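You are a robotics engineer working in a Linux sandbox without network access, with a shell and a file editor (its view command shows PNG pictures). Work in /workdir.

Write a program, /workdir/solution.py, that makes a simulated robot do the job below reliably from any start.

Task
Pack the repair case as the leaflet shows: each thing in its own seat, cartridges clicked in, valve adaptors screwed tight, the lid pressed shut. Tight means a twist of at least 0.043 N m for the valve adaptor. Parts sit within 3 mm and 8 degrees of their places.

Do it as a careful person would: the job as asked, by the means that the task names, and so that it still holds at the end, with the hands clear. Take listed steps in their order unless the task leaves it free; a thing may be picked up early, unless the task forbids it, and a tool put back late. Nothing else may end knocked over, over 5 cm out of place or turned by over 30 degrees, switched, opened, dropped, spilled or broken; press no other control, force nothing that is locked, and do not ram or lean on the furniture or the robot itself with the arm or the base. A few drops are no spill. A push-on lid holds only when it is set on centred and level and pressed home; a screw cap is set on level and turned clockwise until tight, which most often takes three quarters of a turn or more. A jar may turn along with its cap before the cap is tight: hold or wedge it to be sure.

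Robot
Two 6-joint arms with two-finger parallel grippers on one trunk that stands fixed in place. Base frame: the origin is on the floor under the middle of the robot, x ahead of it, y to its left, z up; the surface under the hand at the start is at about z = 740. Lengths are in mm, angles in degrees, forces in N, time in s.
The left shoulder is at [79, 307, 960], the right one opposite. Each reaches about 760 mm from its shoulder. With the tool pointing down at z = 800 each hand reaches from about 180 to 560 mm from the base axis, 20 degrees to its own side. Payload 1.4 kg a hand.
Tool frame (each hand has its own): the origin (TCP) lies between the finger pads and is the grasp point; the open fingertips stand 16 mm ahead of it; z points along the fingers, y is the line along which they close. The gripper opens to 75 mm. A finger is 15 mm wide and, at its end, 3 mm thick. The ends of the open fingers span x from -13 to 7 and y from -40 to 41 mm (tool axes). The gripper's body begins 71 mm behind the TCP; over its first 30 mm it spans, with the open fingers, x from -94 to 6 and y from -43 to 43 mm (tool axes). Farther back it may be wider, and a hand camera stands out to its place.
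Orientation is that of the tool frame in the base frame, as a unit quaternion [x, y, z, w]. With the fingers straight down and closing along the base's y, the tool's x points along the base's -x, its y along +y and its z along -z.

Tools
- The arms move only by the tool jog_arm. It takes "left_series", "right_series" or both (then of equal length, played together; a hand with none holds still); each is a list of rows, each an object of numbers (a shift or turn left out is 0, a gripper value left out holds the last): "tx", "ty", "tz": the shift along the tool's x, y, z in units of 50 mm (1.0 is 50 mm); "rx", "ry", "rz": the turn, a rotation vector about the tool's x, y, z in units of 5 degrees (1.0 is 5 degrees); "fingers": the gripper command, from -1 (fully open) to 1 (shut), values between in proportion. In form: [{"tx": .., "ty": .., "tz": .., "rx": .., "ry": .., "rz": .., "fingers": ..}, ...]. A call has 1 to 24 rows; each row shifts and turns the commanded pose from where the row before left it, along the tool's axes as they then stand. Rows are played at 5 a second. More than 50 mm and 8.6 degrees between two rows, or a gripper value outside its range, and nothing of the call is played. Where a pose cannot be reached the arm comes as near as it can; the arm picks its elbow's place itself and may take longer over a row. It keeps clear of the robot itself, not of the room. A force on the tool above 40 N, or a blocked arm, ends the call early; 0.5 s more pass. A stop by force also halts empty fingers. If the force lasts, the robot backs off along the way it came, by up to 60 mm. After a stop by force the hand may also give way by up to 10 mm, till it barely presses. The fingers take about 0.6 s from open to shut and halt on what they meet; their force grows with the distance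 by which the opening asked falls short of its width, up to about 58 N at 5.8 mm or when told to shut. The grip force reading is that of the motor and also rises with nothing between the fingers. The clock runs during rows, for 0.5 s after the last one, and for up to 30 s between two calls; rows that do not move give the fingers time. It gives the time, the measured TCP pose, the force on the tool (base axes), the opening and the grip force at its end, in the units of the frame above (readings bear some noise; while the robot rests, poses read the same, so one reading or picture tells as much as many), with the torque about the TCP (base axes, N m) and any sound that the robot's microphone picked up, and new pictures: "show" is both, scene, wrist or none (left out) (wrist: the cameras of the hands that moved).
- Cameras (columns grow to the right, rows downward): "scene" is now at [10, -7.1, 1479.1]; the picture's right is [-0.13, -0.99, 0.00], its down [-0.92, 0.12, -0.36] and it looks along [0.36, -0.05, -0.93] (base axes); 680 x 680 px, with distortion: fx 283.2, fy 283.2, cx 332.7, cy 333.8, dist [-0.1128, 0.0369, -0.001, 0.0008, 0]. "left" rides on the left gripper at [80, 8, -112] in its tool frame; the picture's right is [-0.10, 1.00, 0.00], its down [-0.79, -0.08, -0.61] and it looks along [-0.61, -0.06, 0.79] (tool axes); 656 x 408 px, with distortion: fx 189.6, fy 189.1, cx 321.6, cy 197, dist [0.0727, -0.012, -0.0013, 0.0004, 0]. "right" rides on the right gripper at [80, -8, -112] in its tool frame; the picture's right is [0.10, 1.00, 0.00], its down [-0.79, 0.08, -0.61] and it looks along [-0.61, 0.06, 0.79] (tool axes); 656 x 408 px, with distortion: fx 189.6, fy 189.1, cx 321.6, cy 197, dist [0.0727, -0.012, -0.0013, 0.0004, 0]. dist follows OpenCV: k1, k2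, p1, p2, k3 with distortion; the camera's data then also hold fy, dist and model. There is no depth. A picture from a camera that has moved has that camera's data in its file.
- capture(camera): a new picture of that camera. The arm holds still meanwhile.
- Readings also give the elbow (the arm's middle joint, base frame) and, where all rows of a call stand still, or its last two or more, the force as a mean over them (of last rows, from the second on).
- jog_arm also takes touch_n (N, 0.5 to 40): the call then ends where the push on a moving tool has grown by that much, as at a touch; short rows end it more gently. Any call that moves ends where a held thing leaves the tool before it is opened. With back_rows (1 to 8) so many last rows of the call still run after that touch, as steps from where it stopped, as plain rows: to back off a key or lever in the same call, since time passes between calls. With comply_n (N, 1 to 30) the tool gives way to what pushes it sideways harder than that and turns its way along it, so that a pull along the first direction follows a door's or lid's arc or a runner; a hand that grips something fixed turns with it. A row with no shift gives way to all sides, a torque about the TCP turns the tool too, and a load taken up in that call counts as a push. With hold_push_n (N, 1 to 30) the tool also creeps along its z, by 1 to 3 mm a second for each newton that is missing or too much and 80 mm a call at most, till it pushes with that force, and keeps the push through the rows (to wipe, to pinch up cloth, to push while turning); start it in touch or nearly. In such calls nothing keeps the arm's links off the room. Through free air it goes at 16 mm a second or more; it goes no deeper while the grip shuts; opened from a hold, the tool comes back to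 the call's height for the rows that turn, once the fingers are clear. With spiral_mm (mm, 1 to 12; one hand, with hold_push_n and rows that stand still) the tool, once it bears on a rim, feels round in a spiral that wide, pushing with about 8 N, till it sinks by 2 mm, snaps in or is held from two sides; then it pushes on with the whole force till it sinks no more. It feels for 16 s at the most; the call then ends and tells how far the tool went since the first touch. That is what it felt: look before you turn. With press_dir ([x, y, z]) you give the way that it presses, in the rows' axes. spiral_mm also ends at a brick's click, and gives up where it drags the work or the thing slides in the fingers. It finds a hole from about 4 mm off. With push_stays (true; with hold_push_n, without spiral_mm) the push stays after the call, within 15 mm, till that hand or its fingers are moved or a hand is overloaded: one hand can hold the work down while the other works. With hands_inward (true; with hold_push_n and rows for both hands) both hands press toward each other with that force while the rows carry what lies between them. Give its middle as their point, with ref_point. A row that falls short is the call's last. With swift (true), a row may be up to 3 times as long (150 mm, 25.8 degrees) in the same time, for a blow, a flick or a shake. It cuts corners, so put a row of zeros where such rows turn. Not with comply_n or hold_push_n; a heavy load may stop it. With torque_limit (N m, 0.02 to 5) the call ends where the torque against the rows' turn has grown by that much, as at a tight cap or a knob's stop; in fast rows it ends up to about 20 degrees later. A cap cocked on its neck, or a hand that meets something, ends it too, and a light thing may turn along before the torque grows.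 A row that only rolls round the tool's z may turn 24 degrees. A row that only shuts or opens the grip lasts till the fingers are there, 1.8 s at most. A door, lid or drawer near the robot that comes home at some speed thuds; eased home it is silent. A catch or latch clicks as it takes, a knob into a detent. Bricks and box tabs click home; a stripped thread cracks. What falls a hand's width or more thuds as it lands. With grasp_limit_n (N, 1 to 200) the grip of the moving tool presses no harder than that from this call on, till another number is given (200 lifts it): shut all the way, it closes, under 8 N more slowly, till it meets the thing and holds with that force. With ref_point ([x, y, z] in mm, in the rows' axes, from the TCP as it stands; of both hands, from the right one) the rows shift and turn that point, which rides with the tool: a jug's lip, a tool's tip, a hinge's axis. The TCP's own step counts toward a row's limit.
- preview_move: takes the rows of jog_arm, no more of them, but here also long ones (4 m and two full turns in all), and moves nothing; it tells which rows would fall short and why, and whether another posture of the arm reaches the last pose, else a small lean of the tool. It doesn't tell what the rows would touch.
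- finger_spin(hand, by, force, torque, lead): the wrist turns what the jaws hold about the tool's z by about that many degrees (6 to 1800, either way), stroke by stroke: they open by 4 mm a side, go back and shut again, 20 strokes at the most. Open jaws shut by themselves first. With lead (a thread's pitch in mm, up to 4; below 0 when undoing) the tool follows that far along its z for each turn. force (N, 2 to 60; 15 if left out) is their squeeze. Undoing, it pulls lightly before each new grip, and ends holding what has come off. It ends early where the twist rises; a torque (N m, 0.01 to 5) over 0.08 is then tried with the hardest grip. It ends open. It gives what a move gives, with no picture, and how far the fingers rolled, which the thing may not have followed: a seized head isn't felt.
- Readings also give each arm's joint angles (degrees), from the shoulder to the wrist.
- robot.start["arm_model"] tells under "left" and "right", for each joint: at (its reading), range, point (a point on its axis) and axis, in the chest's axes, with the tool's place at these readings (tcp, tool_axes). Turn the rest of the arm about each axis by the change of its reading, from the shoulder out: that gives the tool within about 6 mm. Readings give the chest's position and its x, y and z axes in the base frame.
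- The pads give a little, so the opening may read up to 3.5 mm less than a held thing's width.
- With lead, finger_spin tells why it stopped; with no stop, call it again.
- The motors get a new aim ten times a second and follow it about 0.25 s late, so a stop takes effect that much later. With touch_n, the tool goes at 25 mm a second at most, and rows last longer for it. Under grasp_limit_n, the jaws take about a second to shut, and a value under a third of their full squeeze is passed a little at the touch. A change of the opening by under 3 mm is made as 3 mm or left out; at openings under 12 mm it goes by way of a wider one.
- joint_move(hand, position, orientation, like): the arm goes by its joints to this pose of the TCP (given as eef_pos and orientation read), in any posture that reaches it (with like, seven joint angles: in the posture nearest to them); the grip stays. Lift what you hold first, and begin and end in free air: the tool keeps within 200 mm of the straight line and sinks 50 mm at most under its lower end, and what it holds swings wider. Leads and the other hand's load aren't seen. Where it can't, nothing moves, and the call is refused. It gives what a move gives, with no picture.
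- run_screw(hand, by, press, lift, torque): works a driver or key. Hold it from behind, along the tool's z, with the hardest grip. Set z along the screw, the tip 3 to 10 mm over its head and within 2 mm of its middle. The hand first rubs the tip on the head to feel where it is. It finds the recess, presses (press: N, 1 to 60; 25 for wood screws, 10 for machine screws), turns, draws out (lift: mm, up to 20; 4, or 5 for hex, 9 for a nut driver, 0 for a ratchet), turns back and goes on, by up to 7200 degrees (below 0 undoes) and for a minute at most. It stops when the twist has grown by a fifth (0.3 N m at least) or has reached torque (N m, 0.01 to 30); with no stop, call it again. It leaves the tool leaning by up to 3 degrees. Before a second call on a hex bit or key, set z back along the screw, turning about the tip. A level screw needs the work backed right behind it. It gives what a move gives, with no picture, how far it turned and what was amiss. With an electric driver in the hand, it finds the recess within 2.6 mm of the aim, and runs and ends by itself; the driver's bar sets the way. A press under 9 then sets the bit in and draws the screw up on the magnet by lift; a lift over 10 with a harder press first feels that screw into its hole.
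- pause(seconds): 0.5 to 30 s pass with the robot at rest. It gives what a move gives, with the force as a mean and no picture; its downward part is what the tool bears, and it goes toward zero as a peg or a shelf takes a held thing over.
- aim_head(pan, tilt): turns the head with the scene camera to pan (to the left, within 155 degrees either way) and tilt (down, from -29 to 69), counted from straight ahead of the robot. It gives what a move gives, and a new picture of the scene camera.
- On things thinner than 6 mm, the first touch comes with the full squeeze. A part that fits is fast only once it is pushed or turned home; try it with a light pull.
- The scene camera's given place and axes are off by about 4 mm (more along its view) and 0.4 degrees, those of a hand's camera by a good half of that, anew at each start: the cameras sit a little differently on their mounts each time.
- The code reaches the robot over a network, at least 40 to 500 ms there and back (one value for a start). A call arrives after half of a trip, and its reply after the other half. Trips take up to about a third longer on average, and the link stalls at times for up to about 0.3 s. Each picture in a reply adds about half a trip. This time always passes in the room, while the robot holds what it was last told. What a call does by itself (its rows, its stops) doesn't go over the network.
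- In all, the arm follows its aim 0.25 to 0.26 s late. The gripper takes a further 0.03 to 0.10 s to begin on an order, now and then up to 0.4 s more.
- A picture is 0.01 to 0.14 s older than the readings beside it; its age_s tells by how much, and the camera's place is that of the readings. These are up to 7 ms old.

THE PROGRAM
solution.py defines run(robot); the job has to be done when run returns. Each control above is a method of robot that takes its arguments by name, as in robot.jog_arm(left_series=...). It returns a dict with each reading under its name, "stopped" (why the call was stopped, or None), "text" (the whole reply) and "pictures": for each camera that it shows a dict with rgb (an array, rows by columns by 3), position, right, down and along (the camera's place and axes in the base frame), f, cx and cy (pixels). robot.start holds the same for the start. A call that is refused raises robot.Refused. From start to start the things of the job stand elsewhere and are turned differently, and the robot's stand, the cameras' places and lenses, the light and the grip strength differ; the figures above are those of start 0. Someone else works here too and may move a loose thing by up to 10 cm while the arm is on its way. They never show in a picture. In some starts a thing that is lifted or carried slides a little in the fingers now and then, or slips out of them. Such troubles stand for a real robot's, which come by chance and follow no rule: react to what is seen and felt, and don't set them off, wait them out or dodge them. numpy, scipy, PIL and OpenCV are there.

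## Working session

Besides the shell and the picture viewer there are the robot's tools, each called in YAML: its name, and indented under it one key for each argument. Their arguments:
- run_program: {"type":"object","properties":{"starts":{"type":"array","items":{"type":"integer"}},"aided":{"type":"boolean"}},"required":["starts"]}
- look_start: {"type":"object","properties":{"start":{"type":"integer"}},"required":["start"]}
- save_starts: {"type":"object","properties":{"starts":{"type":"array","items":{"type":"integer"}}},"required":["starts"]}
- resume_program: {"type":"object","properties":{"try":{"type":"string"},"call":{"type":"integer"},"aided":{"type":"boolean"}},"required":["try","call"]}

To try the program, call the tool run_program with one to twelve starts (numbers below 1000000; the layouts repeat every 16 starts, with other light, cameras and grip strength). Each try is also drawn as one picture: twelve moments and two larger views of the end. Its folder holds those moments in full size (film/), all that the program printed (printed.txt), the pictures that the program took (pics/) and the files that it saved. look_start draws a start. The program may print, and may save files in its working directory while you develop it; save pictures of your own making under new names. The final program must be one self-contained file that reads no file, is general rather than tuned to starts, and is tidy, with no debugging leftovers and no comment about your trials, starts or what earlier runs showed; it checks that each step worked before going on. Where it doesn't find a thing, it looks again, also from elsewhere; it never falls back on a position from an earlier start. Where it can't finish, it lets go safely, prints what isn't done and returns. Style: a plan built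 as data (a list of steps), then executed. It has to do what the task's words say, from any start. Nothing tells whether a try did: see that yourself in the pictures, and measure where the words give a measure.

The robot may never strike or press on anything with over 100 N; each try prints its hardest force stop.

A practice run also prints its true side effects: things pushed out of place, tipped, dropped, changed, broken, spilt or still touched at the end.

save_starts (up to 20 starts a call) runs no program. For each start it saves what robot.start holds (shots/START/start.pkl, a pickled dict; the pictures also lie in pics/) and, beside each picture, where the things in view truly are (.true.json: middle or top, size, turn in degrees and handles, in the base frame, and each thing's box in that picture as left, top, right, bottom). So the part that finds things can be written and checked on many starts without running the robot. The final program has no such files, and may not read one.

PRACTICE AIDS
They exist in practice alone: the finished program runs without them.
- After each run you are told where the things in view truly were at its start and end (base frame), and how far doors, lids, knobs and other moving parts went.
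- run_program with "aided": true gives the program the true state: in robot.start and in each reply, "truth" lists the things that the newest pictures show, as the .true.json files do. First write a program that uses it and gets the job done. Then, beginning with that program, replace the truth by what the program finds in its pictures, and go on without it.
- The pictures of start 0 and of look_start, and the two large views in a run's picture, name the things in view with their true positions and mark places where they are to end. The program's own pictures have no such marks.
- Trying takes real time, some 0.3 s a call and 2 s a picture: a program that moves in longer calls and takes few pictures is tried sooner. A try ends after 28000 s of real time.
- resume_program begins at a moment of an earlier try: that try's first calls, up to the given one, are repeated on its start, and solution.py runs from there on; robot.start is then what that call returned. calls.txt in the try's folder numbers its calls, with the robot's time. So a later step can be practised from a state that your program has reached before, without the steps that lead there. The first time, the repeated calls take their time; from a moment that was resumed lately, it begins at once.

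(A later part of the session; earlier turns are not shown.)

```bash
cd /workdir; cat src/h_arm.py src/i_room.py
```

```text
# ---------------------------------------------------------------- the arms

FINGER = loft([(z, back, front, 0.3, thick) for z, back, front, thick in (
    (15, -5.3, 2, 1.1), (12.5, -7.2, 6.8, 2), (3.9, -15.2, 5.5, 4.8), (-9, -24, 5, 7.2),
    (-26, -35, 6, 12.8), (-46, -50, 6, 21.6), (-59, -59, 7, 24))], (50, 50, 50), 8)
PALM = joined([box((-94, 12), (-64, 64), (-104, -57), BLACK, 12), box((-80, -6), (-36, 36), (-190, -104), BLACK, 12)])
FULL_OPENING = 75.0
PINCH = np.array([-1.0, 0.0, 7.5])
SHOULDER, ROLL = 1, 5
SHOULDER_ALONE = np.eye(6)[SHOULDER]
TRAIL = {1: np.array([0.5, 1.4, 0.7, 0.85, 0.85, 0.83]), -1: np.array([0.5, 2.1, 1.08, 0.98, 0.8, 0.83])}
TRAIL_GROWTH = {1: 0.9, -1: 2.4}
ROW_GRAIN = np.array([0.1, 0.1, 0.1, 0.01, 0.01, 0.01])
FIRM_PUSH = 7.0
STEADY_ELBOW = 50.0
KICK_GAIN = np.array([1.5, 1.5, 1.5, 2.7, 2.8, 2.6])
USUAL_PLAY = np.array([0.25, 0.0, 0.0, 0.2, 0.2, 0.1])
STIFFNESS = np.array([80.0, 80.0, 80.0, 10.0, 10.0, 10.0])


def fingers_mesh(opening):
    one = FINGER.moved(shift(y=opening / 2))
    return joined([one, one.moved(np.diag([1.0, -1, 1, 1]))])


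class Arm:
    """One arm. `joints` are its true angles as far as they are known; `motors` are the readings it was told to reach."""

    def __init__(self, robot, side):
        self.robot, self.side = robot, side
        self.offsets, self.slack, self.play = np.zeros(6), np.zeros(6), USUAL_PLAY
        self.chest, self.frame, self.local_frames = np.eye(4), np.eye(4), []
        self.load, self.parked = None, False
        self.readings = read_joints(side, robot.start)
        self.lose_step()
        self.mount = inverse(tool_pose(side, self.readings)) @ Picture(robot.start["pictures"][side]).camera
        self.note(robot.start)

    @property
    def joints(self):
        return self.readings + self.slack + self.offsets

    @property
    def tool(self):
        return self.tool_at(self.joints)

    @property
    def tip_height(self):
        return lowest(self.tool, finger_spots(self.opening))

    def tool_at(self, joints):
        return self.frame @ tool_pose(self.side, joints)

    def solve(self, tools, least_elbow=0.0):
        return joints_for(self.side, inverse(self.frame) @ tools, least_elbow)

    def correct(self, change):
        """Take in that the hand, hereabouts, truly is elsewhere by a change of pose."""
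        self.frame = change @ self.frame
        self.local_frames.insert(0, (self.tool[:2, 3], self.frame))

    def recall_frame(self, place):
        """Use the correction that was last made near a place, if there is one."""
        self.frame = next((frame for spot, frame in self.local_frames if norm(spot - place[:2]) < 110), self.chest)

    def note(self, reply):
        readings = read_joints(self.side, reply)
        self.slack = np.clip(self.slack + self.readings - readings, -self.play / 2, self.play / 2)
        self.readings, self.opening, self.reply = readings, reply[self.side + "_width"], reply
        if self.load and any(sound in str(reply.get("heard")) for sound in ("snap", "click")):
            self.load.thing.seat = self.load.catch
        return reply

    def call(self, control, **arguments):
        try:
            return self.note(getattr(self.robot, control)(**arguments))
        except self.robot.Refused as refusal:
            raise Trouble(f"the robot refused {control}: {refusal}") from refusal

    def lose_step(self):
        self.motors, self.aim, self.in_step = self.readings, tool_pose(self.side, self.readings), False

    def regain_step(self):
        """Give the motors a known aim again. The hand has to be in free air."""
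        if not self.in_step:
            angles = np.clip(self.readings, JOINT_RANGE[0] + 1, JOINT_RANGE[1] - 1)
            aim = tool_pose(self.side, angles)
            self.call("joint_move", hand=self.side, position=aim[:3, 3].tolist(), like=np.insert(angles, 2, 0).tolist(),
                      orientation=Rotation.from_matrix(aim[:3, :3]).as_quat().tolist())
            self.motors, self.aim, self.in_step = angles, aim, True

    def jog(self, rows, **options):
        reply = self.call("jog_arm", **{self.side + "_series": rows}, **options)
        if reply["stopped"] or any(words in reply["text"] for words in ("out of reach", "would meet")):
            self.lose_step()
            return False
        return True

    def send(self, aims, moving=True, **options):
        """Take the aim of the moving joints through true angles, one set a row. Tells whether all were played.

        The aim also bears the weight of what is held. The robot rounds each row, so the rows are rounded here.
        """
        aims = np.where(moving, np.clip(np.asarray(aims) - self.offsets, *JOINT_RANGE), self.motors)
        self.motors, rows = aims[-1], []
        if self.load:
            aims = aims + [self.bend(angles + self.offsets, self.load.foot, [0, 0, self.load.thing.kind.weight]) for angles in aims]
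        for target in tool_pose(self.side, aims):
            whole = to_six(inverse(self.aim) @ target)
            for left in range(math.ceil(max(norm(whole[:3]) / 48, norm(whole[3:]) / 8.3, 0.1)), 0, -1):
                step = np.rint(to_six(inverse(self.aim) @ target) / left / ROW_GRAIN) * ROW_GRAIN
                rows.append(dict(zip(("tx", "ty", "tz", "rx", "ry", "rz"), (step / [50, 50, 50, 5, 5, 5]).tolist())))
                self.aim = self.aim @ from_six(step)
        return all(self.jog(rows[first:first + 24], **options) for first in range(0, len(rows), 24))

    def relax(self):
        """Stop pushing down on whatever is touched."""
        rest = self.joints - self.slack
        self.send([rest - 0.55 * self.friction(rest, -np.ones(6)) * SHOULDER_ALONE] * 2 + [rest])

    def friction(self, joints, ways):
        """How far the aim has to run ahead of joints that move the given ways. The shoulder's friction grows with the reach."""
        reach = norm((tool_pose(self.side, joints) @ [-44, 0, -120, 1])[..., :2] - arm_base(self.side)[:2]) / 440 - 1
        return np.where(ways > 0, *(TRAIL[way] + np.multiply.outer(reach, TRAIL_GROWTH[way] * SHOULDER_ALONE) for way in (1, -1)))

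    def bend(self, joints, point, force):
        """How far the aim has to lie beyond the joints for a point of the tool to push with a force, in the base frame's axes."""
        return leverage(self.side, joints, point)[:3].T @ force * np.degrees(1) ** 2 / 1000 / STIFFNESS

    def follow(self, path, firmly=False, bearing=None, **options):
        """Move the joints along a path with the aim ahead by their friction, then let the aim rest on its end.

        On the way it may bear on something, with a point and a force. Firmly, the shoulder ends with a push on what is in the way.
        """
        path = np.asarray(path)
        steps = np.diff(np.vstack([self.joints, path]), axis=0)
        ways = np.sign(steps) * (np.abs(steps) > 0.004)
        ends = path + ways * self.play / 2
        aims = ends + ways * self.friction(path, ways) + (np.array([self.bend(joints, *bearing) for joints in path]) if bearing else 0)
        push = SHOULDER_ALONE * self.bend(path[-1], PINCH, [0, 0, -FIRM_PUSH])
        last = aims[-1] + np.outer([0.5, 1, 1, 1] if firmly else [0, 0], push)
        return self.send([*aims, *last, ends[-1]], ways.any(0) | bool(bearing) | (firmly * SHOULDER_ALONE > 0), **options)

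    def glide(self, goal, pace=4.0, **options):
        """Move the tool straight to a pose, by about `pace` mm a row."""
        start = self.tool
        whole = to_six(inverse(start) @ goal)
        count = max(5, math.ceil(max(norm(whole[:3]), 4 * norm(whole[3:])) / pace))
        shares = np.linspace(0, 1, count + 1)[1:]
        return self.follow(self.solve(np.array([between(start, goal, share * (1.6 - 0.6 * share)) for share in shares])), **options)

    def lift(self, height, pace=4.0):
        """Raise the tool, drawing it in where the arm would else be stretched so far that it trembles."""
        joints = self.solve(shift(z=height) @ self.tool, min(self.joints[2] + height / 4, STEADY_ELBOW))
        return self.glide(self.tool_at(joints), pace)

    def nudge(self, change, extra):
        """Turn some joints by a little, each with a short kick that frees it from its friction. Tells which have stuck."""
        ways, before = np.sign(change), self.readings
        wanted = np.abs(change + self.slack + ways * self.play / 2)
        kick = self.friction(before, ways) + 0.2 + extra + np.minimum(KICK_GAIN * wanted, wanted + 1.6)
        self.send(before + self.offsets + ways * [kick, wanted], ways != 0)
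        return ways * (self.readings - before) < 0.3 * wanted * np.abs(ways)

    def change_to(self, point, goal, yaw=None):
        """The turns of the shoulder and the wrist that bring a point of the tool to a place, and the tool to a heading."""
        change, count = np.zeros(6), 3 if yaw is None else 4
        used, wanted = [SHOULDER, 3, 4, ROLL][:count], [0, 1, 2, 5][:count]
        for _ in range(3):
            tool = self.tool_at(self.joints + change)
            miss = np.append(goal - carry(tool, point), wrapped((yaw or 0) - yaw_of(tool, 1)))[:count]
            slope = leverage(self.side, self.joints + change, point)[np.ix_(wanted, used)]
            change[used] += np.linalg.solve(slope.T @ slope + 0.02 * np.eye(count), slope.T @ miss)
        return change

    def trim(self, point, goal, yaw=None, aside=0.4, high=np.inf, tries=6):
        """Set the wrist so that the shoulder alone would take a point of the tool to a place; the shoulder
        follows if the point is farther than `high` from it. Returns how far aside it was aimed at first."""
        levers, misses, extra = norm(leverage(self.side, self.joints, point)[:3].T), [], np.zeros(6)
        margins = np.array([np.inf, high / levers[SHOULDER], np.inf, aside / levers[3], aside / levers[4], 0.25 * aside + 0.1])
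        for _ in range(tries):
            change = self.change_to(point, goal, yaw)
            misses.append(norm((change * np.maximum(levers, 1))[3:]))
            change = np.clip(change, -3, 3) * (np.abs(change) > margins)
            if not (change.any() and self.in_step):
                break
            extra = np.where(self.nudge(change, extra), extra + 0.25, extra / 2)
        return misses[0]

    def sink(self, point, gap, depth=0.0, firmly=False):
        """Lower a point of the tool by `gap` with the shoulder alone, then straight on by `depth`."""
        slope = leverage(self.side, self.joints, point)
        first, second = SHOULDER_ALONE * -gap / slope[2, SHOULDER], np.zeros(6)
        second[[SHOULDER, 3, 4]] = np.linalg.solve(slope[:3, [SHOULDER, 3, 4]], [0, 0, -depth])
        second *= np.abs(second) > 0.15
        shares = np.linspace(0, 1, 5)[1:, None]
        return self.follow(self.joints + np.vstack([first * shares] + [first + second * shares] * bool(depth)), firmly)

    def wrist_turns(self, joints, point, way):
        """The turns of the wrist alone that move a point of the tool sideways, and how far it rises with them."""
        slope = leverage(self.side, joints, point)[:, 3:]
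        turns = np.linalg.solve(slope[[0, 1, 5]], [*way[:2], 0])
        return np.array([0, 0, 0, *turns]), slope[2] @ turns

    def shove(self, point, way):
        """Move a point of the tool sideways with the wrist alone, which gives way to what it meets."""
        return self.follow(self.joints + np.outer(np.linspace(0.2, 1, 5), self.wrist_turns(self.joints, point, way)[0]))

    def raised(self, tool, gap):
        """The pose from which the shoulder alone lowers the tool by `gap`, to the given pose."""
        joints = self.solve(tool)
        return self.tool_at(joints + SHOULDER_ALONE * gap / leverage(self.side, joints)[2, SHOULDER])

    def touch_down(self, point, gap):
        """Lower a point of the tool till the hand rests on something, about `gap` below. Tells whether it does."""
        for stroke in (max(gap, 1), 1, 1):
            before = carry(self.tool, point)[2]
            self.sink(point, stroke, firmly=True)
            if before - carry(self.tool, point)[2] < stroke + 4:
                self.relax()
                return True
        return False

    def press(self, point, force, rows=4):
        """Push down with a point of the tool and let off again."""
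        bend = self.bend(self.joints, point, [0, 0, -force])
        self.send(self.joints - self.slack + np.outer(np.minimum(np.arange(1, rows + 3) / rows, 1), bend))
        if self.in_step:
            start = self.joints - self.slack
            self.send([start + bend / 2, start, start])

    def open_to(self, opening):
        if abs(opening - self.opening) > 2:
            self.jog([{"fingers": float(np.clip(1 - 2 * opening / FULL_OPENING, -1, 1))}])

    def shut(self, force):
        self.jog([{"fingers": 1.0}] + [{"tx": 0.0}] * 3, grasp_limit_n=force)

    def look(self, with_fingers=False):
        """A picture from the hand's camera, with the hand itself blanked out."""
        self.jog([{"tx": 0.0}], show="wrist")
        picture = Picture(self.reply["pictures"][self.side])
        picture.camera = self.tool @ self.mount
        parts = [PALM] if with_fingers else [PALM, fingers_mesh(self.opening)]
        return picture.without([part.moved(self.tool) for part in parts], 1)
# ---------------------------------------------------------------- room to move

MAP_CORNER, MAP_SHAPE = np.array([-100, -1000]), (2000, 1200)
DECK = box((-100, 162), (-440, 440), (790, 855), BLACK, 40)
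CAMERA_BOX = box((-15, 15), (-22, 22), (-23, 1), BLACK, 10).moved(shift(80, 0, -112) @ turn_y(-37.6))


def spots_on(mesh, spacing):
    """Points that cover a mesh about evenly."""
    points = np.concatenate([mesh.corners(), mesh.quads.mean(1), ((mesh.quads + np.roll(mesh.quads, 1, 1)) / 2).reshape(-1, 3)])
    return points[np.unique(np.rint(points / spacing), axis=0, return_index=True)[1]]


BODY_SPOTS = spots_on(joined([box((-94, 8), (-48, 48), (-101, -69), BLACK, 12), box((-86, -2), (-60, 60), (-190, -101), BLACK, 12),
                              box((8, 70), (-12, 12), (-112, -102), BLACK, 12), CAMERA_BOX]), 20)
FINGER_SPOTS = np.vstack([spots_on(FINGER.only(FINGER.quads[..., 2].min(1) > 0), 2.5), spots_on(FINGER, 10)]) + [0, 0, 1]


def finger_spots(opening):
    one = carry(shift(y=np.asarray(opening) / 2), FINGER_SPOTS)
    return np.concatenate([one, one * [1, -1, 1]], -2)


def lowest(frame, points):
    """How high the lowest of some points is over the bench."""
    return carry(frame, points)[..., 2].min(-1) - BENCH_Z


def on_map(image, points):
    """A map's values under points of the base frame."""
    columns, rows = np.moveaxis(np.clip(points[..., :2] - MAP_CORNER + 0.5, 0, np.array(MAP_SHAPE[::-1]) - 1).astype(int), -1, 0)
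    return image[rows, columns]


class Terrain:
    """How high things stand over the bench, widened by a small and by a large margin."""

    def __init__(self, fixtures, meshes):
        heights = fixtures.copy()
        for mesh in meshes:
            stamp(heights, mesh, MAP_CORNER, base=BENCH_Z)
        self.tight, self.loose = (cv2.dilate(heights, np.ones((size, size), np.uint8)) for size in (3, 25))

    def room(self, points, tight=False):
        """The least height of each set of points over what is under them."""
        return (points[..., 2] - BENCH_Z - on_map(self.tight if tight else self.loose, points)).min(-1)


def paced(side, corners, pace):
    """Joint angles through the given ones, spaced for about `pace` mm a row."""
    tools = tool_pose(side, corners)
    lengths = np.maximum(norm(np.diff(tools[:, :3, 3], axis=0)), 4 * np.abs(np.diff(corners, axis=0)).max(1)) + 1e-6
    marks = np.concatenate([[0], np.cumsum(lengths)])
    shares = np.linspace(0, 1, 4 + math.ceil(marks[-1] / pace))[1:]
    eased = shares - np.sin(2 * np.pi * shares) / (2 * np.pi) * min(0.7, 0.2 + 4 / len(shares))
    return np.column_stack([np.interp(eased * marks[-1], marks, angles) for angles in corners.T])


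def route(arm, goal, spots, terrain, margin=22.0):
    """Joint angles up, across and down to a tool pose, as low as is safe, or None."""
    start, elbow = arm.tool, min(arm.joints[2], arm.solve(goal)[2], STEADY_ELBOW)
    for level in np.arange(min(start[2, 3], goal[2, 3]), 1120, 12):
        rise, fall = (shift(z=np.linspace(0, max(level - end[2, 3], 0), 8)) @ end for end in (start, goal))
        across = arm.tool_at(np.linspace(*arm.solve(np.array([rise[-1], fall[-1]]), elbow), 48))
        across[:, 2, 3] = np.linspace(rise[-1, 2, 3], fall[-1, 2, 3], 48)
        joints = np.clip(arm.solve(np.concatenate([rise, across, fall[::-1]]), elbow), JOINT_RANGE[0] + 2, JOINT_RANGE[1] - 2)
        if terrain.room(carry(arm.tool_at(joints[7:-7]), spots)).min() > margin:
            return joints
    return None


def parking(side):
    return shift(170, -520 * SIGNS[side], 1010) @ turn_z(-50 * SIGNS[side]) @ DOWN
```

```bash
cd /workdir; cat src/g_parts.py src/f_case.py
```

```text
# ---------------------------------------------------------------- the things to pack

ALONG_X = turn_y(90)
ROUND = tuple(range(0, 360, 15))
LID_TOP = 35.0
LID_SHELL = box((-140.5, 140.5), (-83.5, 83.5), (0, LID_TOP), CASE_GREY, 20)


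def lever_mesh(colour):
    def bar(*sections):
        return loft([(x, -7, 0, -half, half) for x, half in sections], colour).moved(ALONG_X)

    def ridge(start, end, half, top):
        return loft([(7, start, end, -half, half), (top - 1, start, end, -half, half),
                     (top, start + 0.8, end - 0.8, 0.8 - half, half - 0.8)], colour)

    hole = lathe([(4.7, 7, None), (3.3, 7, colour), (3.3, 0, np.multiply(colour, 0.45))], 12).moved(shift(-41.9))
    return joined([bar((-51.8, 5.8), (-49.2, 7.8), (-45.2, 7.8)), bar((-38.6, 7.8), (45.5, 7.8), (51.8, 4.7)), hole,
                   *(box((-45.2, -38.6), ys, (0, 7), colour) for ys in ((3.3, 7.8), (-7.8, -3.3))),
                   ridge(-29, 29.7, 4.5, 11.7), ridge(45.2, 52, 4.8, 11.7)])


def turned(*outline):
    """A turned body that starts on its axis or at its bore."""
    return lathe([(*outline[0], None), *outline[1:]], sides=max(16, int(1.4 * max(row[0] for row in outline))))


def part_meshes():
    soot, slate, steel, white = (28, 29, 29), (50, 49, 49), (140, 140, 138), (200, 195, 190)
    brass, dull_brass, amber, rust = (190, 152, 70), (125, 100, 38), (150, 118, 32), (148, 74, 56)
    green, card = (48, 112, 58), (90, 65, 44)
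    blocks = [box((x - 5.8, x + 5.8), (-4.6, 4.6), (5.5, 15), rust) for x in (-13.9, 0, 13.9)]
    return {
        "rim tape": turned((12, 0), (20.7, 0, soot), (20.7, 16, soot), (13, 16, slate), (12, 16, (165, 125, 92)), (12, 0, card)),
        "patch tin": turned((0, 0), (18.5, 0, steel), (18.5, 11, (120, 120, 120)), (19.2, 11, green), (19.2, 17, green), (0, 17, green)),
        "spoke key": turned((4.4, 0), (14.7, 0, steel), (14.7, 12, (105, 108, 106)), (4.4, 12, (150, 150, 150)), (4.4, 0, soot)),
        "brake pad": joined([box((-20.8, 20.8), (-5.3, 5.3), (0, 5.5), steel), *blocks]),
        "glue pot": turned((0, 0), (9.7, 0, amber), (9.7, 20, amber), (6.8, 21.6, amber), (6.8, 31, white), (0, 31, white)),
        "chalk": turned((0, 0), (5.7, 0, white), (5.7, 30, white), (0, 30, white)),
        "inflator head": turned((0, 0), (8.5, 0, soot), (8.5, 14, (75, 20, 16)), (10, 14, soot), (10, 21.6, soot), (5, 21.6, slate),
                                (5, 30, (95, 74, 22)), (0, 30, brass)),
        "lamp cell": turned((0, 0), (5.7, 0, soot), (5.7, 19.5, soot), (5.7, 28.5, dull_brass), (1.9, 28.5, brass), (1.9, 30, white),
                            (0, 30, white)),
        "cartridge": turned((0, -44), (5.5, -42.5, steel), (9.3, -38.5, steel), (10.7, -33, steel), (10.7, -23, steel),
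                            (10.7, 9.7, (165, 82, 28)), (10.7, 16, steel), (9, 23, steel), (4, 30, steel), (4, 44, steel),
                            (0, 44, steel)).moved(shift(z=11) @ ALONG_X),
        "valve adaptor": turned((0, 6), (3, 6, soot), (3, 0, (60, 45, 15)), (7.1, 0, dull_brass), (7.1, 11, (160, 128, 50)),
                                (3.4, 11, (160, 128, 50)), (3.4, 20, (160, 128, 50)), (0, 20, brass)),
        "lid": joined([box((-45.4, 45.4), (-7, 7), (15.7, 22.4), BLACK),
                       *(box(xs, (-6.6, 6.6), (0, 15.7), BLACK) for xs in ((-45.4, -34.7), (34.7, 45.4)))]).moved(shift(z=LID_TOP)),
        "green lever": lever_mesh((45, 112, 62)), "yellow lever": lever_mesh((180, 140, 40)), "blue lever": lever_mesh((55, 85, 155)),
    }


@dataclass(eq=False)
class Kind:
    """A sort of thing. Its frame has the origin in the middle of its underside and x along its length.

    The fingertips end `tips` over its underside, and it sinks by `rim` into its seat. `spins` are the turns
    that leave it the same, and `holds` the places along it, each with a turn, where the fingers may take it. A long
    thing enters its seat with a `lean`, lengthwise and crosswise.
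    """
    name: str
    width: float
    tips: float
    rim: float
    seats: list
    spins: tuple = ROUND
    holds: tuple = ((0, 0),)
    grip: float = 40.0
    topples: bool = False
    ribbed: bool = False
    ledge: float = 0.0
    weight: float = 0.0
    lean: tuple = (0, 0)
    clear: tuple = ()

    def __post_init__(self):
        self.mesh = MESHES[self.name]
        self.bulk = joined([self.mesh, *self.clear])
        self.outline = np.unique(self.bulk.corners().round(1), axis=0)
        self.underside = self.outline[self.outline[:, 2] < self.outline[:, 2].min() + 0.5]
        self.centre = (self.mesh.corners().min(0) + self.mesh.corners().max(0)) / 2
        self.middle = (self.outline.min(0) + self.outline.max(0)) / 2
        self.size, self.span = np.ptp(self.outline, axis=0), np.ptp(self.mesh.corners(), axis=0).max()

    def width_for(self, grasp):
        """How wide it is between the fingers of tool poses in its own frame."""
        return np.where((np.abs(grasp[..., 0, 1]) > 0.7) & (self.spins != ROUND), self.size[0], self.width)

    def rests(self):
        """The ways it can rest on the bench."""
        return [np.eye(4)] + [shift(-self.centre[2], 0, self.size[0] / 2 + 0.2) @ ALONG_X] * self.topples


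def seats_at(places, z=FLOOR, yaw=0):
    return [shift(x, y, z) @ turn_z(yaw) for x, y in places]


def both_ways(*places):
    return tuple(itertools.product(places, (0, 180)))


MESHES = part_meshes()
KINDS = {kind.name: kind for kind in (
    *(Kind(f"{colour} lever", 16, 9.5, 4.1, seats_at([seat]), (0,), both_ways(0, -10, 10, -20, 20), ribbed=True, lean=(2.5, 14))
      for colour, seat in zip(("green", "yellow", "blue"), LEVER_SEATS)),
    Kind("cartridge", 22, 4.5, 14, seats_at([(42.1, y) for y in CLIP_YS], 7.6), (0,), ((-2.5, 0), (2.5, 180)), 60),
    Kind("spoke key", 30, 4, 13.8, seats_at([KEY_SEAT])),
    Kind("patch tin", 39, 7, 4.5, seats_at([TIN_SEAT])),
    Kind("rim tape", 42, 5, 9.6, seats_at([TAPE_SEAT]), grip=10),
    Kind("brake pad", 11, 6.5, 4.5, seats_at(PAD_SEATS, yaw=90), (0, 180), ((0, 0), (-13, 0), (13, 0), (0, 90)), lean=(5, 15)),
    Kind("valve adaptor", 15, 3.5, 4.5, seats_at(STUDS, 13), topples=True),
    Kind("lamp cell", 12, 12, 9, seats_at(CELL_SEATS), topples=True),
    Kind("inflator head", 21, 10.5, 7.1, seats_at([HEAD_SEAT]), topples=True),
    Kind("chalk", 12, 12, 9, seats_at([CHALK_SEAT]), grip=30, topples=True),
    Kind("glue pot", 20, 10, 7, seats_at([GLUE_SEAT]), grip=30, topples=True),
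    Kind("lid", 14, LID_TOP + 0.5, WALL_TOP - FLOOR, seats_at([(0, 0)]), (0, 180), grip=60,
         ledge=LID_TOP, weight=2.2, lean=(2.2, 3.5), clear=(LID_SHELL,)),
)}
ADAPTOR, CARTRIDGE, LID = KINDS["valve adaptor"], KINDS["cartridge"], KINDS["lid"]
NECK = CARTRIDGE.mesh.only(CARTRIDGE.mesh.quads[..., 0].min(1) > 33)


@dataclass(eq=False)
class Thing:
    """One of the things. Once it is packed, `seat` is its pose in the case; `turns` counts how far it has been screwed on.
    It is `astray` when it lies loose in the case."""
    kind: Kind
    pose: np.ndarray
    seat: np.ndarray = None
    turns: float = 0.0
    astray: bool = False

    @property
    def mesh(self):
        return self.kind.mesh.moved(self.pose)

    @property
    def bulk(self):
        return self.kind.bulk.moved(self.pose)

    @property
    def centre(self):
        return carry(self.pose, self.kind.centre)

    @property
    def lying(self):
        return lean_of(self.pose) > 45

    @property
    def round(self):
        """Whether a turn on the bench leaves it the same."""
        return self.kind.spins == ROUND and not self.lying

    def headings(self, step):
        return [0] if self.round else range(0, 180 if len(self.kind.spins) == 2 else 360, step)

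    def turned(self, angle):
        return Thing(self.kind, pose(self.centre) @ turn_z(angle) @ pose(-self.centre) @ self.pose)


# ---------------------------------------------------------------- the case

CASE_HALF = (144.0, 87.0)
FLOOR, WALL_TOP, WALL_THICK = 6.0, 14.4, 2.8
CASE_GREY, BLACK = (130, 130, 130), (42, 42, 42)
LEVER_SEATS = [(-75.9, -1.9), (-75.9, 29.1), (-75.9, 60.0)]
CLIP_XS, CLIP_YS = (24.1, 60.1), (57.3, 19.2)
PAD_SEATS = [(36.1, -49.9), (62.0, -49.9)]
CELL_SEATS = [(117.8, 63.9), (117.8, 37.0)]
STUDS = [(120.6, 7.7), (120.6, -22.9)]
TAPE_SEAT, TIN_SEAT, KEY_SEAT = (-107.8, -50.8), (-51.9, -50.9), (-1.85, -53.8)
HEAD_SEAT, GLUE_SEAT, CHALK_SEAT = (91.9, -20.9), (93.0, -59.9), (123.9, -61.9)


def case_mesh():
    def ring(place, inner, top, thick=2.6):
        return tube(inner, inner + thick, (FLOOR, top), CASE_GREY).moved(shift(*place))

    half_x, half_y = (half - WALL_THICK for half in CASE_HALF)
    wall = fence(half_x, half_y, WALL_THICK, (1.5, WALL_TOP), CASE_GREY)
    inner = (np.abs(wall.quads[..., :2]).max(1) < [half_x + 0.1, half_y + 0.1]).all(1)
    wall.quads[inner, :, 2] = np.maximum(wall.quads[inner, :, 2], FLOOR)
    clip = joined([box((-3.6, 3.6), ys, (FLOOR, top), BLACK)
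                   for ys, top in (((-12.15, 12.15), 7.6), ((12.15, 14.05), 21.6), ((-14.05, -12.15), 21.6))])
    parts = [wall, ring(TAPE_SEAT, 0, 15.6, 10.9), ring(TIN_SEAT, 19.6, 10.5), ring(KEY_SEAT, 0, 19.8, 3.7),
             ring(HEAD_SEAT, 9.7, 13.1), ring(GLUE_SEAT, 10.6, 13.0)]
    parts += [fence(52.7, 8.7, 2.55, (FLOOR, 10.1), CASE_GREY).moved(shift(*seat)) for seat in LEVER_SEATS]
    parts += [fence(6.25, 21.85, 2.55, (FLOOR, 10.5), CASE_GREY).moved(shift(*seat)) for seat in PAD_SEATS]
    parts += [clip.moved(shift(x, y)) for x in CLIP_XS for y in CLIP_YS]
    parts += [ring(seat, 6.75, 15.0) for seat in (*CELL_SEATS, CHALK_SEAT)]
    parts += [ring(seat, 0, 8.5, 5.5) for seat in STUDS]
    parts += [tube(0, 2.35, (8.5, 17.5), (165, 165, 165)).moved(shift(*seat)) for seat in STUDS]
    mesh = joined(parts)
    return mesh.only(mesh.normals[:, 2] > -0.5)


def stamp(heights, mesh, corner, scale=1, base=0.0):
    """Raise a map of heights to the top of a mesh. Rows run along y and columns along x."""
    tops = mesh.quads[..., 2].max(1) - base
    faces = np.flatnonzero(mesh.normals[:, 2] > 0.05)
    layer = np.zeros_like(heights)
    for face in faces[np.argsort(tops[faces])]:
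        outline = np.rint((mesh.quads[face, :, :2] - corner) * scale * 16).astype(np.int32)
        cv2.fillConvexPoly(layer, outline, float(tops[face]), cv2.LINE_8, 4)
    np.maximum(heights, layer, out=heights)


def case_painter(mesh):
    """A function that paints the case on the bench, with its floor darker near the ribs."""
    corner, heights = np.array([-160, -100]), np.zeros((800, 1280), np.float32)
    stamp(heights, mesh, corner, 4, FLOOR)
    shade = np.exp(-0.35 * cv2.GaussianBlur(np.minimum(heights / 4, 1), (0, 0), 12)
                   - 0.55 * cv2.GaussianBlur(np.minimum(heights / 12, 1), (0, 0), 17))
    sight_lines = {}

    def paint(picture, view, margin):
        drawing = draw(picture, mesh.moved(view), margin)
        if drawing is None:
            return None
        lens = picture.matrix.tobytes()
        if lens not in sight_lines:
            sight_lines[lens] = picture.rays(picture.grid()).reshape(picture.rgb.shape).astype(np.float32)
        eye = inverse(view).astype(np.float32)
        rays = sight_lines[lens][drawing.window] @ eye[:3, :3].T
        depth = (FLOOR - eye[2, 3]) / np.minimum(rays[..., 2], -1e-3)
        spots = eye[:2, 3] + rays[..., :2] * depth[..., None]
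        inside = (np.abs(spots) < np.subtract(CASE_HALF, 0.5)).all(2)
        floor = sample(shade, (spots - corner) * 4)[..., None] * np.float32(CASE_GREY)
        ground = np.where(inside[..., None], floor, 0.8 * BENCH_COLOUR)
        drawing.colour = (drawing.colour + (1 - drawing.cover[..., None]) * ground).astype(np.float32)
        visible = inside & ~picture.hidden[drawing.window]
        if visible.any():
            drawing.colour *= np.median(picture.rgb[drawing.window][visible] / drawing.colour[visible], 0)
        drawing.depth = np.where((drawing.depth == 0) & inside, depth, drawing.depth).astype(np.float32)
        drawing.cover = np.maximum(drawing.cover, inside).astype(np.float32)
        return drawing
    return paint


CASE_MESH = case_mesh()
CASE_SHELL = box(*((-half - 2, half + 2) for half in CASE_HALF), (0, WALL_TOP), CASE_GREY, 20)
paint_case = case_painter(CASE_MESH)
```

```bash
cd /workdir; cat src/k_grasp.py src/k_reach.py src/l_bench.py
```

```text
# ---------------------------------------------------------------- choosing grasps

TILT_STEP = 7.5
RELAY_COST = 6.0
HOVER = 42.0
LINE_OF_SIGHT = np.array([-0.56, 0, 0.83])


def grasps_of(kind):
    """Tool poses in a thing's frame, in rows of growing tilt, and what each costs."""
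    steps = 18 if kind.topples else 7
    along, side = np.array(kind.holds).T[..., None]
    tilt = TILT_STEP * np.arange(-steps, steps + 1)
    grasps = shift(along) @ turn_z(side) @ turn_y(-tilt) @ DOWN @ pose(-PINCH)
    tips = carry(grasps, FINGER_SPOTS)[..., 2].min(-1)
    height = np.where(np.abs(tilt) < 55, kind.tips - tips, kind.tips + 5)
    return shift(z=height) @ grasps, np.abs(along) / 12 + 2 * (side == 90) + 0 * tilt


def grounded(tools, opening, ledge):
    """Tool poses raised or lowered till the fingertips touch the bench, or a ledge over it."""
    return shift(z=ledge - lowest(tools, finger_spots(opening))) @ tools


def skimming(tools, opening, terrain):
    """Tool poses raised or lowered till the fingers, open and closing, just clear the case's floor and what stands on it."""
    room = [terrain.room(carry(tools, finger_spots(opening - less)), True) for less in (0, 6, 12)]
    return shift(z=1 - np.min([*room, lowest(tools, finger_spots(opening)) - FLOOR], axis=0)) @ tools


def leaning(kind, corner, lengthwise, crosswise):
    """A thing's pose, in its own frame, when it is tipped up about a corner of its underside."""
    pivot = pose(corner * kind.size / 2)
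    return pivot @ turn_y(corner[0] * lengthwise) @ turn_x(-corner[1] * crosswise) @ inverse(pivot)


def trembling(elbow):
    """The cost of a stretched arm."""
    return (np.maximum(STEADY_ELBOW + 6 - elbow, 0) / 9) ** 2


def rated(arm, tools, opening, terrain, leeway=0.0):
    """How awkward tool poses are for an arm, for rough and for fine work: infinite where it does not get there or meets something.

    A stretched arm trembles, and a camera that looks from the side does not tell how far off a thing is.
    """
    cost = np.full((2, *tools.shape[:-2]), np.inf)
    fit = (tools[..., 2, 2] < -0.6) & (np.abs(tools[..., 2, 1]) < 0.2)
    slack = np.minimum(*(joint_room(arm.solve(shift(z=z) @ tools[fit])) for z in (0, HOVER))) + leeway
    fit[fit], slack = slack > 3.5, slack[slack > 3.5]
    body, elbow = terrain.room(carry(tools[fit], BODY_SPOTS)) + leeway, arm.solve(tools[fit])[:, 2]
    opening = np.broadcast_to(opening, fit.shape)[fit]
    snug, wide = (terrain.room(carry(tools[fit], finger_spots(opening + more)), tight=True) + 0.5 for more in (0, 8))
    rough = lean_of(tools[fit] @ DOWN) / 12 + 16 / slack + 25 / np.maximum(body, 2) + 1.5 * (wide < 0) - np.minimum(snug, 0)
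    rough = np.where((body > 2) & (snug > -1.5 - 3 * leeway), rough + trembling(elbow), np.inf)
    slant = np.degrees(np.arccos(np.minimum(-tools[fit][:, 2, :3] @ LINE_OF_SIGHT, 1)))
    cost[:, fit] = rough, rough + 2 * trembling(elbow - 6) + (np.maximum(slant - 45, 0) / 6) ** 2
    return cost


def seat_costs(arm, kind, place, grasps, terrain, leeway=0.0):
    """How awkward it is to hold a thing in its seat, for each of its spins."""
    tools = place @ turn_z(np.reshape(kind.spins, (-1,) + (1,) * (grasps.ndim - 2))) @ grasps
    lean = lean_of(tools @ DOWN)
    cost = rated(arm, tools, kind.width_for(grasps) + 5, terrain, leeway)[1] + (lean / 14) ** 2
    return np.where((kind is ADAPTOR) & (lean > 1 + 2 * leeway), np.inf, cost)


def seating_costs(arms, kind, place, terrain):
    """How awkward each grasp is for each arm at a seat."""
    return np.array([seat_costs(arm, kind, place, grasps_of(kind)[0], terrain).min(0) for arm in arms])


@dataclass
class Move:
    """Where an arm takes a thing and, unless it goes straight to its seat, where the tool sets it down and how it then rests."""
    cost: float
    arm: Arm
    take: np.ndarray
    leave: np.ndarray = None
    rest: np.ndarray = None


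def plan_move(arms, thing, place, seating, terrain, rests, shunned=(), aside=False):
    """The next move on the cheapest way of a thing to its seat, by way of free places if need be or if it is to go aside."""
    kind = thing.kind
    grasps, grasp_cost = grasps_of(kind)
    spins, widths = turn_z(np.reshape(kind.spins, (-1, 1, 1))), kind.width_for(grasps)

    def table(arm, rest):
        tools = grounded(rest @ spins @ grasps, kind.width, kind.ledge)
        cost = grasp_cost
        if thing.astray and rest is thing.pose:
            tools = skimming(tools, widths + 12, terrain)
            hold = lowest(thing.pose, kind.centre[None]) - lowest(tools, FINGER_SPOTS)
            cost = cost + (np.maximum(6 - hold, 0) / 2) ** 2
        cost = cost + rated(arm, tools, widths + 12, terrain)
        for other, tool in shunned:
            apart = to_six(inverse(tool) @ tools.reshape(-1, 4, 4)).reshape(*cost.shape[1:], 6)
            cost += 7 * (other is arm) * (norm(apart[..., :3]) < 30) * (norm(apart[..., 3:]) < 25)
        return cost.min(1), cost.argmin(1)

    def tables(rest):
        return map(np.array, zip(*(table(arm, rest) for arm in arms)))

    onward = np.stack([np.full_like(seating, np.inf), seating], 1)
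    taking, take_spins = tables(thing.pose)
    if rests and (aside or (taking + onward).min() > seating.min() + RELAY_COST + 3):
        costs, rest_spins = map(np.array, zip(*map(tables, rests)))
        leans = np.arange(-2, 3) if kind is ADAPTOR else np.arange(-1, 2) if kind.topples else np.arange(1)
        tilts = np.clip(np.arange(costs.shape[-1])[:, None] + leans, 0, costs.shape[-1] - 1)
        detour = np.array([norm(rest[:2, 3] - thing.pose[:2, 3]) + norm(rest[:2, 3] - place[:2, 3]) for rest in rests]) / 400
        leaving = costs[:, :, 0][..., tilts] + 0.8 * np.abs(leans) + RELAY_COST + detour[:, None, None, None, None]
        for _ in range(3):
            by_way = leaving + (costs + onward).min((1, 2, 3, 4))[:, None, None, None, None]
            onward[:, 0] = by_way.min((0, 4))
    total = taking + onward + np.reshape([0, np.inf if aside else 0], (2, 1, 1))
    if np.isinf(total.min()):
        return None
    which, direct, hold, tilt = best = np.unravel_index(total.argmin(), total.shape)
    move = Move(total[best], arms[which], thing.pose @ spins[take_spins[best], 0, 0] @ grasps[hold, tilt])
    if not direct:
        rest, lean = np.unravel_index(by_way[:, which, hold, tilt].argmin(), (len(rests), len(leans)))
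        tilt, move.rest = tilts[tilt, lean], rests[rest]
        move.leave = move.rest @ spins[rest_spins[rest, which, 0, hold, tilt], 0, 0] @ grasps[hold, tilt]
    return move


# ---------------------------------------------------------------- bringing things within reach

CASE_SPOTS = spots_on(CASE_SHELL.only(CASE_SHELL.normals[:, 2] > 0.5), 16) - [0, 0, 8]
RIM_SPOTS = CASE_SPOTS[(np.abs(CASE_SPOTS[:, :2]) > np.subtract(CASE_HALF, 8)).any(1)]


def reaches(points):
    """How far points are from each arm's base."""
    return np.array([norm(points[..., :2] - arm_base(side)[:2]) for side in SIGNS])


def place_for_case(bench):
    """Where the case serves the arms best, counting what it takes to drag it there."""
    here = np.append(bench.case[:2, 3], yaw_of(bench.case))
    steps = np.vstack([np.zeros(3), np.mgrid[260:600:15, -360:361:15, -24:25:12].reshape(3, -1).T - here * [1, 1, 0]])
    x, y, yaw = np.moveaxis(here + np.linspace(0.2, 1, 5)[:, None, None] * steps, -1, 0)
    ways = shift(x, y, BENCH_Z) @ turn_z(yaw)
    sound = cv2.erode(np.uint8(bench.firm & (bench.fixtures == 0)), disc(6))
    cost = np.where(on_map(sound, carry(ways[-1], RIM_SPOTS)).all(1), 5 + norm(steps * [1, 1, 2.5]) / 50, np.inf)
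    cost[(on_map(bench.fixtures, carry(ways, RIM_SPOTS[::3])) > 0).any((0, 2))] = np.inf
    for thing in bench.loose():
        inside = np.abs(carry(inverse(ways), spots_on(thing.bulk, 60))[..., :2]) < np.add(CASE_HALF, 20)
        cost += inside.all(3).any((0, 2)) * (40 if thing.kind is LID else 4.5)
    cost[0] = 0
    for kind in KINDS.values():
        for thing, seat in zip(bench.loose(kind), kind.seats[::-1]):
            places = carry(ways[-1], seat[None, :3, 3])[:, 0]
            easy, leeway = {ADAPTOR: (450, 14), LID: (480, 35)}.get(kind, (450, 35))
            seating = (np.maximum(reaches(places) - easy, 0) / leeway) ** 2 + (np.maximum(245 - places[:, 0], 0) / 12) ** 2
            cost += (seating + np.minimum((np.maximum(reaches(thing.centre) - 470, 0) / 60) ** 2, RELAY_COST)[:, None]).min(0)
    return ways[-1, cost.argmin()]


def wall_grasps():
    """Tool poses in the case's frame that pinch its wall."""
    x, y = np.subtract(CASE_HALF, WALL_THICK / 2)
    places = [shift(along, side * y) for side in (-1, 1) for along in range(-120, 121, 20)]
    places += [shift(side * x, along) @ turn_z(90) for side in (-1, 1) for along in range(-60, 61, 20)]
    tools = np.array([place @ turn_z(side) @ turn_y(tilt) @ DOWN @ pose(-PINCH)
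                      for place in places for side in (0, 180) for tilt in range(-40, 41, 10)])
    return shift(z=FLOOR + 1.5 - carry(tools, FINGER_SPOTS)[..., 2].min(-1)) @ tools


def plan_drag(arms, bench, goal):
    """An arm, a grasp of the case's wall, and how far toward a goal they get the case."""
    grasps, terrain, bare = wall_grasps(), bench.terrain(), Terrain(bench.fixtures, [])
    for end in (between(bench.case, goal, share) for share in (1, 0.6, 0.3)):
        costs = np.array([rated(arm, bench.case @ grasps, 13, terrain)[0]
                          + sum(rated(arm, between(bench.case, end, share) @ grasps, 4, bare)[0] for share in (0.5, 1)) / 2
                          for arm in arms])
        if np.isfinite(costs).any():
            which, grasp = np.unravel_index(costs.argmin(), costs.shape)
            return arms[which], grasps[grasp], end
    raise Trouble("no hand can take hold of the case")


@dataclass
class Pull:
    """The fingers' opening, a fingertip, the tool's pose with it on a thing, and the way that it then draws the thing."""
    cost: float
    arm: Arm
    opening: float
    tip: np.ndarray
    tool: np.ndarray
    way: np.ndarray

    def sweep(self, thing):
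        """Points that the hand and the thing pass through."""
        points = np.vstack([carry(self.tool, BODY_SPOTS), carry(self.tool, finger_spots(self.opening)[::3]), spots_on(thing.bulk, 12)])
        return (points + np.linspace(0, 1, 8)[:, None, None] * self.way).reshape(-1, 3)


def fingertip_holds(thing, outward):
    """An opening, and tool poses that rest the lower fingertip on a thing, each with that tip and the way it draws best."""
    size, opening = thing.kind.size, FULL_OPENING
    places = carry(thing.pose, np.unique(np.mgrid[-1:2, -1:2, :1].reshape(3, -1).T * 0.26 * size * (size > 90), axis=0) + thing.kind.middle)
    places[:, 2] = BENCH_Z + on_map(Terrain(np.zeros(MAP_SHAPE, np.uint8), [thing.bulk]).tight, places)
    number, heading, tilt, roll = np.array(list(itertools.product(range(len(places)), range(-180, 180, 12), range(8, 77, 4), (-90, 90)))).T
    turns = turn_z(outward + heading) @ turn_y(-tilt) @ DOWN @ turn_z(roll)
    tips = np.column_stack([0 * roll, -np.sign(turns[:, 2, 1]) * (opening / 2 + 2.8), np.interp(tilt, [8, 50], [15, 11])])
    return opening, pose(places[number]) @ turns @ pose(-tips), tips, (places[number] - thing.centre)[:, :2] / 12


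def handle_hooks(lid):
    """The same for both fingertips hooked over the lid's handle."""
    side, skew, tilt = np.array(list(itertools.product((-90, 90), range(-30, 31, 10), range(0, 53, 4)))).T
    behind, tips = lid.pose @ turn_z(side), np.tile([-1.0, 0, 15], (len(side), 1))
    tools = behind @ shift(17 + tilt / 2.5, 0, LID_TOP + 2) @ turn_z(skew) @ turn_y(-tilt) @ DOWN @ pose(-tips)
    return 40.0, tools, tips, -60 * behind[:, :2, 0]


def plan_pull(arm, bench, thing, clearing_cost):
    """The best way for an arm to draw a thing toward its easy reach with its fingertips, or None. What rolls is drawn lengthwise."""
    def awkward(way):
        end = thing.centre + way
        return max(norm((end - base)[:2]) - 450, 0) / 12 + max(260 - end[0], 0) / 6 + max(30 - on_map(room, spots + way).min(), 0) / 3

    def strains(tools):
        return strain(arm, tools, terrain) + np.where(terrain.room(carry(tools, finger_spots(opening)[::5]), True) > 0, 0, np.inf)

    base, spots, terrain = arm_base(arm.side), spots_on(thing.bulk, 12), bench.terrain(*bench.loose())
    room = cv2.distanceTransform(np.uint8((terrain.tight == 0) & bench.firm), cv2.DIST_L2, 3)
    opening, tools, tips, leads = handle_hooks(thing) if thing.kind is LID else fingertip_holds(thing, angle_of(*(thing.centre - base)[1::-1]))
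    cost, pulls, rolls = strains(tools), [], thing.lying or thing.kind is CARTRIDGE
    for angle, length in itertools.product(range(0, 360, 15), (50, 90, 130)):
        way = turn_z(yaw_of(thing.pose, 2 * thing.lying) + angle)[:3, 0] * length
        if awkward(way) < awkward(np.zeros(3)) - 2 and on_map(room, spots + np.multiply.outer([0.6, 1], way)[:, None]).all():
            total = cost + norm(leads) - leads @ way[:2] / length + awkward(way) + rolls * length * abs(math.sin(math.radians(angle)))
            total[np.isfinite(total)] += strains(pose(way) @ tools[np.isfinite(total)]) / 2
            pull = Pull(total.min(), arm, opening, tips[total.argmin()], tools[total.argmin()], way)
            pull.cost += sum(clearing_cost for other in bench.in_the_way(pull.sweep(thing)) if other is not thing)
            pulls.append(pull)
    return min((pull for pull in pulls if np.isfinite(pull.cost)), key=lambda pull: pull.cost, default=None)


def strain(arm, tools, terrain):
    """How awkward tool poses are, at any lean."""
    joints = arm.solve(tools)
    slack, cost = joint_room(joints), np.full(tools.shape[:-2], np.inf)
    fit = slack > 3
    body = terrain.room(carry(tools[fit], BODY_SPOTS))
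    cost[fit] = np.where(body > 4, lean_of(tools[fit] @ DOWN) / 15 + 16 / slack[fit] + 25 / np.maximum(body, 4), np.inf)
    return cost + trembling(joints[..., 2])


def stroke_steps(arm, tools, terrain):
    """For vertical tool poses all round, at growing headings, how many clockwise steps the arm can take from each."""
    fit = np.isfinite(rated(arm, tools, ADAPTOR.width + 9, terrain, 2.5)[0]) & (arm.solve(tools)[:, 2] > 32)
    fit &= joint_room(arm.solve(tools)) > 5
    return np.cumprod([np.roll(fit, step) for step in range(len(tools))], axis=0).sum(0) - 1


# ---------------------------------------------------------------- what is on the bench

FIXTURE_SLOPE = 1.8


class Bench:
    """The case, the things and the fixtures, as they were last seen."""

    def __init__(self):
        self.case, self.things, self.formerly, self.disproved = None, [], [], []
        self.fixtures = np.zeros(MAP_SHAPE, np.uint8)
        self.firm, self.beyond = np.zeros(MAP_SHAPE, bool), False
        stamp(self.fixtures, DECK, MAP_CORNER, base=BENCH_Z)
        for side in SIGNS:
            cv2.circle(self.fixtures, (arm_base(side)[:2] - MAP_CORNER).astype(int).tolist(), 60, 255, -1)

    def survey(self, picture):
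        """Learn from the head's picture where the case is, where the bench ends, and what tall things stand on it."""
        self.case = find_case(picture)
        if self.case is None:
            raise Trouble("the case does not show")
        search = Search(picture, [CASE_SHELL.moved(self.case)])
        outline = cv2.convexHull(np.argwhere(search.top)[:, ::-1].astype(np.int32))
        within = cv2.fillConvexPoly(np.zeros(search.top.shape, np.uint8), outline, 1)
        intruding = (cv2.erode(within, disc(8)) > 0) & ~search.top & (np.cumsum(search.top, axis=1) > 12)
        heights = FIXTURE_SLOPE * COARSE * cv2.distanceTransform(np.uint8(~search.top), cv2.DIST_L2, 3)
        heights = np.minimum(heights, 255).astype(np.uint8) * grown(intruding.astype(np.uint8), 6)
        self.fixtures = np.maximum(self.fixtures, cv2.resize(heights, MAP_SHAPE[::-1]))
        self.firm = cv2.resize(search.top.astype(np.uint8), MAP_SHAPE[::-1]) > 0
        self.beyond = grown(np.uint8(search.top), 16) == 0

    def loose(self, kind=None):
        return [thing for thing in self.things if thing.seat is None and kind in (None, thing.kind)]

    def missing(self):
        return [kind for kind in KINDS.values() for _ in kind.seats[sum(thing.kind is kind for thing in self.things):]]

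    def search(self, picture, known=()):
        packed = [thing.mesh for thing in self.things if thing.seat is not None]
        return Search(picture, [CASE_SHELL.moved(self.case @ np.diag([1.05, 1.08, 1, 1])), *packed], self.beyond).pass_over(known)

    def update(self, picture):
        """Find the loose things anew in the head's picture, and return the doubtful finds. Things at the rim of what
        it shows stay as they were known."""
        def in_plain_view(thing):
            return sample(plain, [(thing.centre[:2] - MAP_CORNER) / COARSE]).any()

        search = self.search(picture)
        plain = cv2.erode(search.top.astype(np.uint8), disc(4))
        self.formerly, self.things = self.loose(), [thing for thing in self.things if thing.seat is not None]
        finds = search.things(self.missing())
        self.adopt(finds, SURE)
        self.adopt([Find(thing, thing.kind.mesh, likeness=1) for thing in self.formerly if not in_plain_view(thing)])
        return [find for find in finds if find.thing not in self.things and in_plain_view(find.thing)]

    def trust(self, find):
        """A find's likeness, raised where such a thing was known and lowered where a close look has not shown it."""
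        def count(things):
            return sum(thing.kind is find.thing.kind and norm(thing.centre - find.thing.centre) < 18 for thing in things)

        return find.likeness + 0.05 * count(self.formerly) - 0.06 * count(self.disproved)

    def adopt(self, finds, least_trust=0.0):
        """Take up the most trusted finds of things that are missing."""
        for find in sorted(finds, key=self.trust, reverse=True):
            if find.thing.kind in self.missing() and self.trust(find) > least_trust:
                self.things += [find.thing] * all(norm(other.centre - find.thing.centre) > 24 for other in self.things)

    def disprove(self, thing):
        self.things.remove(thing)
        self.disproved.append(thing)

    def follow_case(self, picture):
        """Find the case anew in the head's picture, unless it shows where it was."""
        clear = picture.without(self.meshes(*self.loose()), 1)
        found = match(clear, paint_case, picture.view_of(self.case), [8, 8, 0.1, 0.05, 0.05, 3], (2.5, 1.6, 1.0, 0.7))
        case = picture.camera @ found.view if found.score > 0.5 else find_case(picture)
        mark("follow", score=found.score, change=None if case is None else to_six(inverse(self.case) @ case))
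        if case is not None:
            self.move_case(case)

    def move_case(self, case):
        for thing in self.things:
            if thing.seat is not None:
                thing.pose = case @ inverse(self.case) @ thing.pose
        self.case = case

    def backdrop(self, picture, *but):
        """What a picture would show of the case and of the things packed in it."""
        image = np.zeros_like(picture.rgb) + BENCH_COLOUR
        packed = sorted((thing for thing in self.things if thing.seat is not None and thing not in but),
                        key=lambda thing: -norm(thing.centre - picture.camera[:3, 3]))
        case = paint_case(picture, picture.view_of(self.case), 2)
        if case is not None:
            image[case.window][case.cover > 0.5] = cv2.GaussianBlur(case.colour, (0, 0), 0.4)[case.cover > 0.5]
        for drawing in filter(None, (draw(picture, thing.mesh.moved(inverse(picture.camera))) for thing in packed)):
            image[drawing.window] = drawing.colour + (1 - drawing.cover[..., None]) * image[drawing.window]
        return image

    def meshes(self, *but):
        return [thing.mesh for thing in self.things if thing not in but]

    def terrain(self, *but):
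        case = [] if self.case is None else [CASE_MESH.moved(self.case)]
        return Terrain(self.fixtures, case + [thing.bulk for thing in self.things if thing not in but])

    def in_the_way(self, points):
        """The loose things that come near some points."""
        def meets(thing):
            return (np.abs(carry(inverse(thing.pose), points) - thing.kind.middle) < thing.kind.size / 2 + 12).all(-1).any()

        return list(filter(meets, self.loose()))

    def free_rests(self, thing, terrain, toward, kept_free=(), count=10):
        """Poses in which a thing has room on the bench, at places that are well within reach and spread out."""
        kind, spots = thing.kind, np.mgrid[250:540:20, -560:561:20].reshape(2, -1).T
        blocked = np.uint8((terrain.tight > 0) | ~self.firm)
        for point in kept_free:
            cv2.circle(blocked, (point[:2] - MAP_CORNER).astype(int).tolist(), 8, 1, -1)
        ways = [turn_z(yaw) @ rest for rest in kind.rests() for yaw in Thing(kind, rest).headings(30)]
        rests, reach = shift(*spots.T, BENCH_Z)[:, None] @ ways, reaches(spots)
        room = on_map(cv2.distanceTransform(1 - blocked, cv2.DIST_L2, 3), carry(rests, spots_on(kind.bulk, 24))).min(2) - 20
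        cost = (norm(spots - thing.pose[:2, 3]) + norm(spots - toward[:2])) / 4 + np.abs(reach - 380).min(0) / 3
        cost = np.where((room > 0).any(1), cost - 2 * np.minimum(room, 30).mean(1), np.inf)
        chosen = []
        for number in range(count):
            best = (cost + number % 2 * 3 * np.maximum(reach.max(0) - 470, 0)).argmin()
            chosen += list(rests[best, (room[best] > 0) & np.isfinite(cost[best])])
            cost[norm(spots - spots[best]) < 70] = np.inf
        return chosen
```

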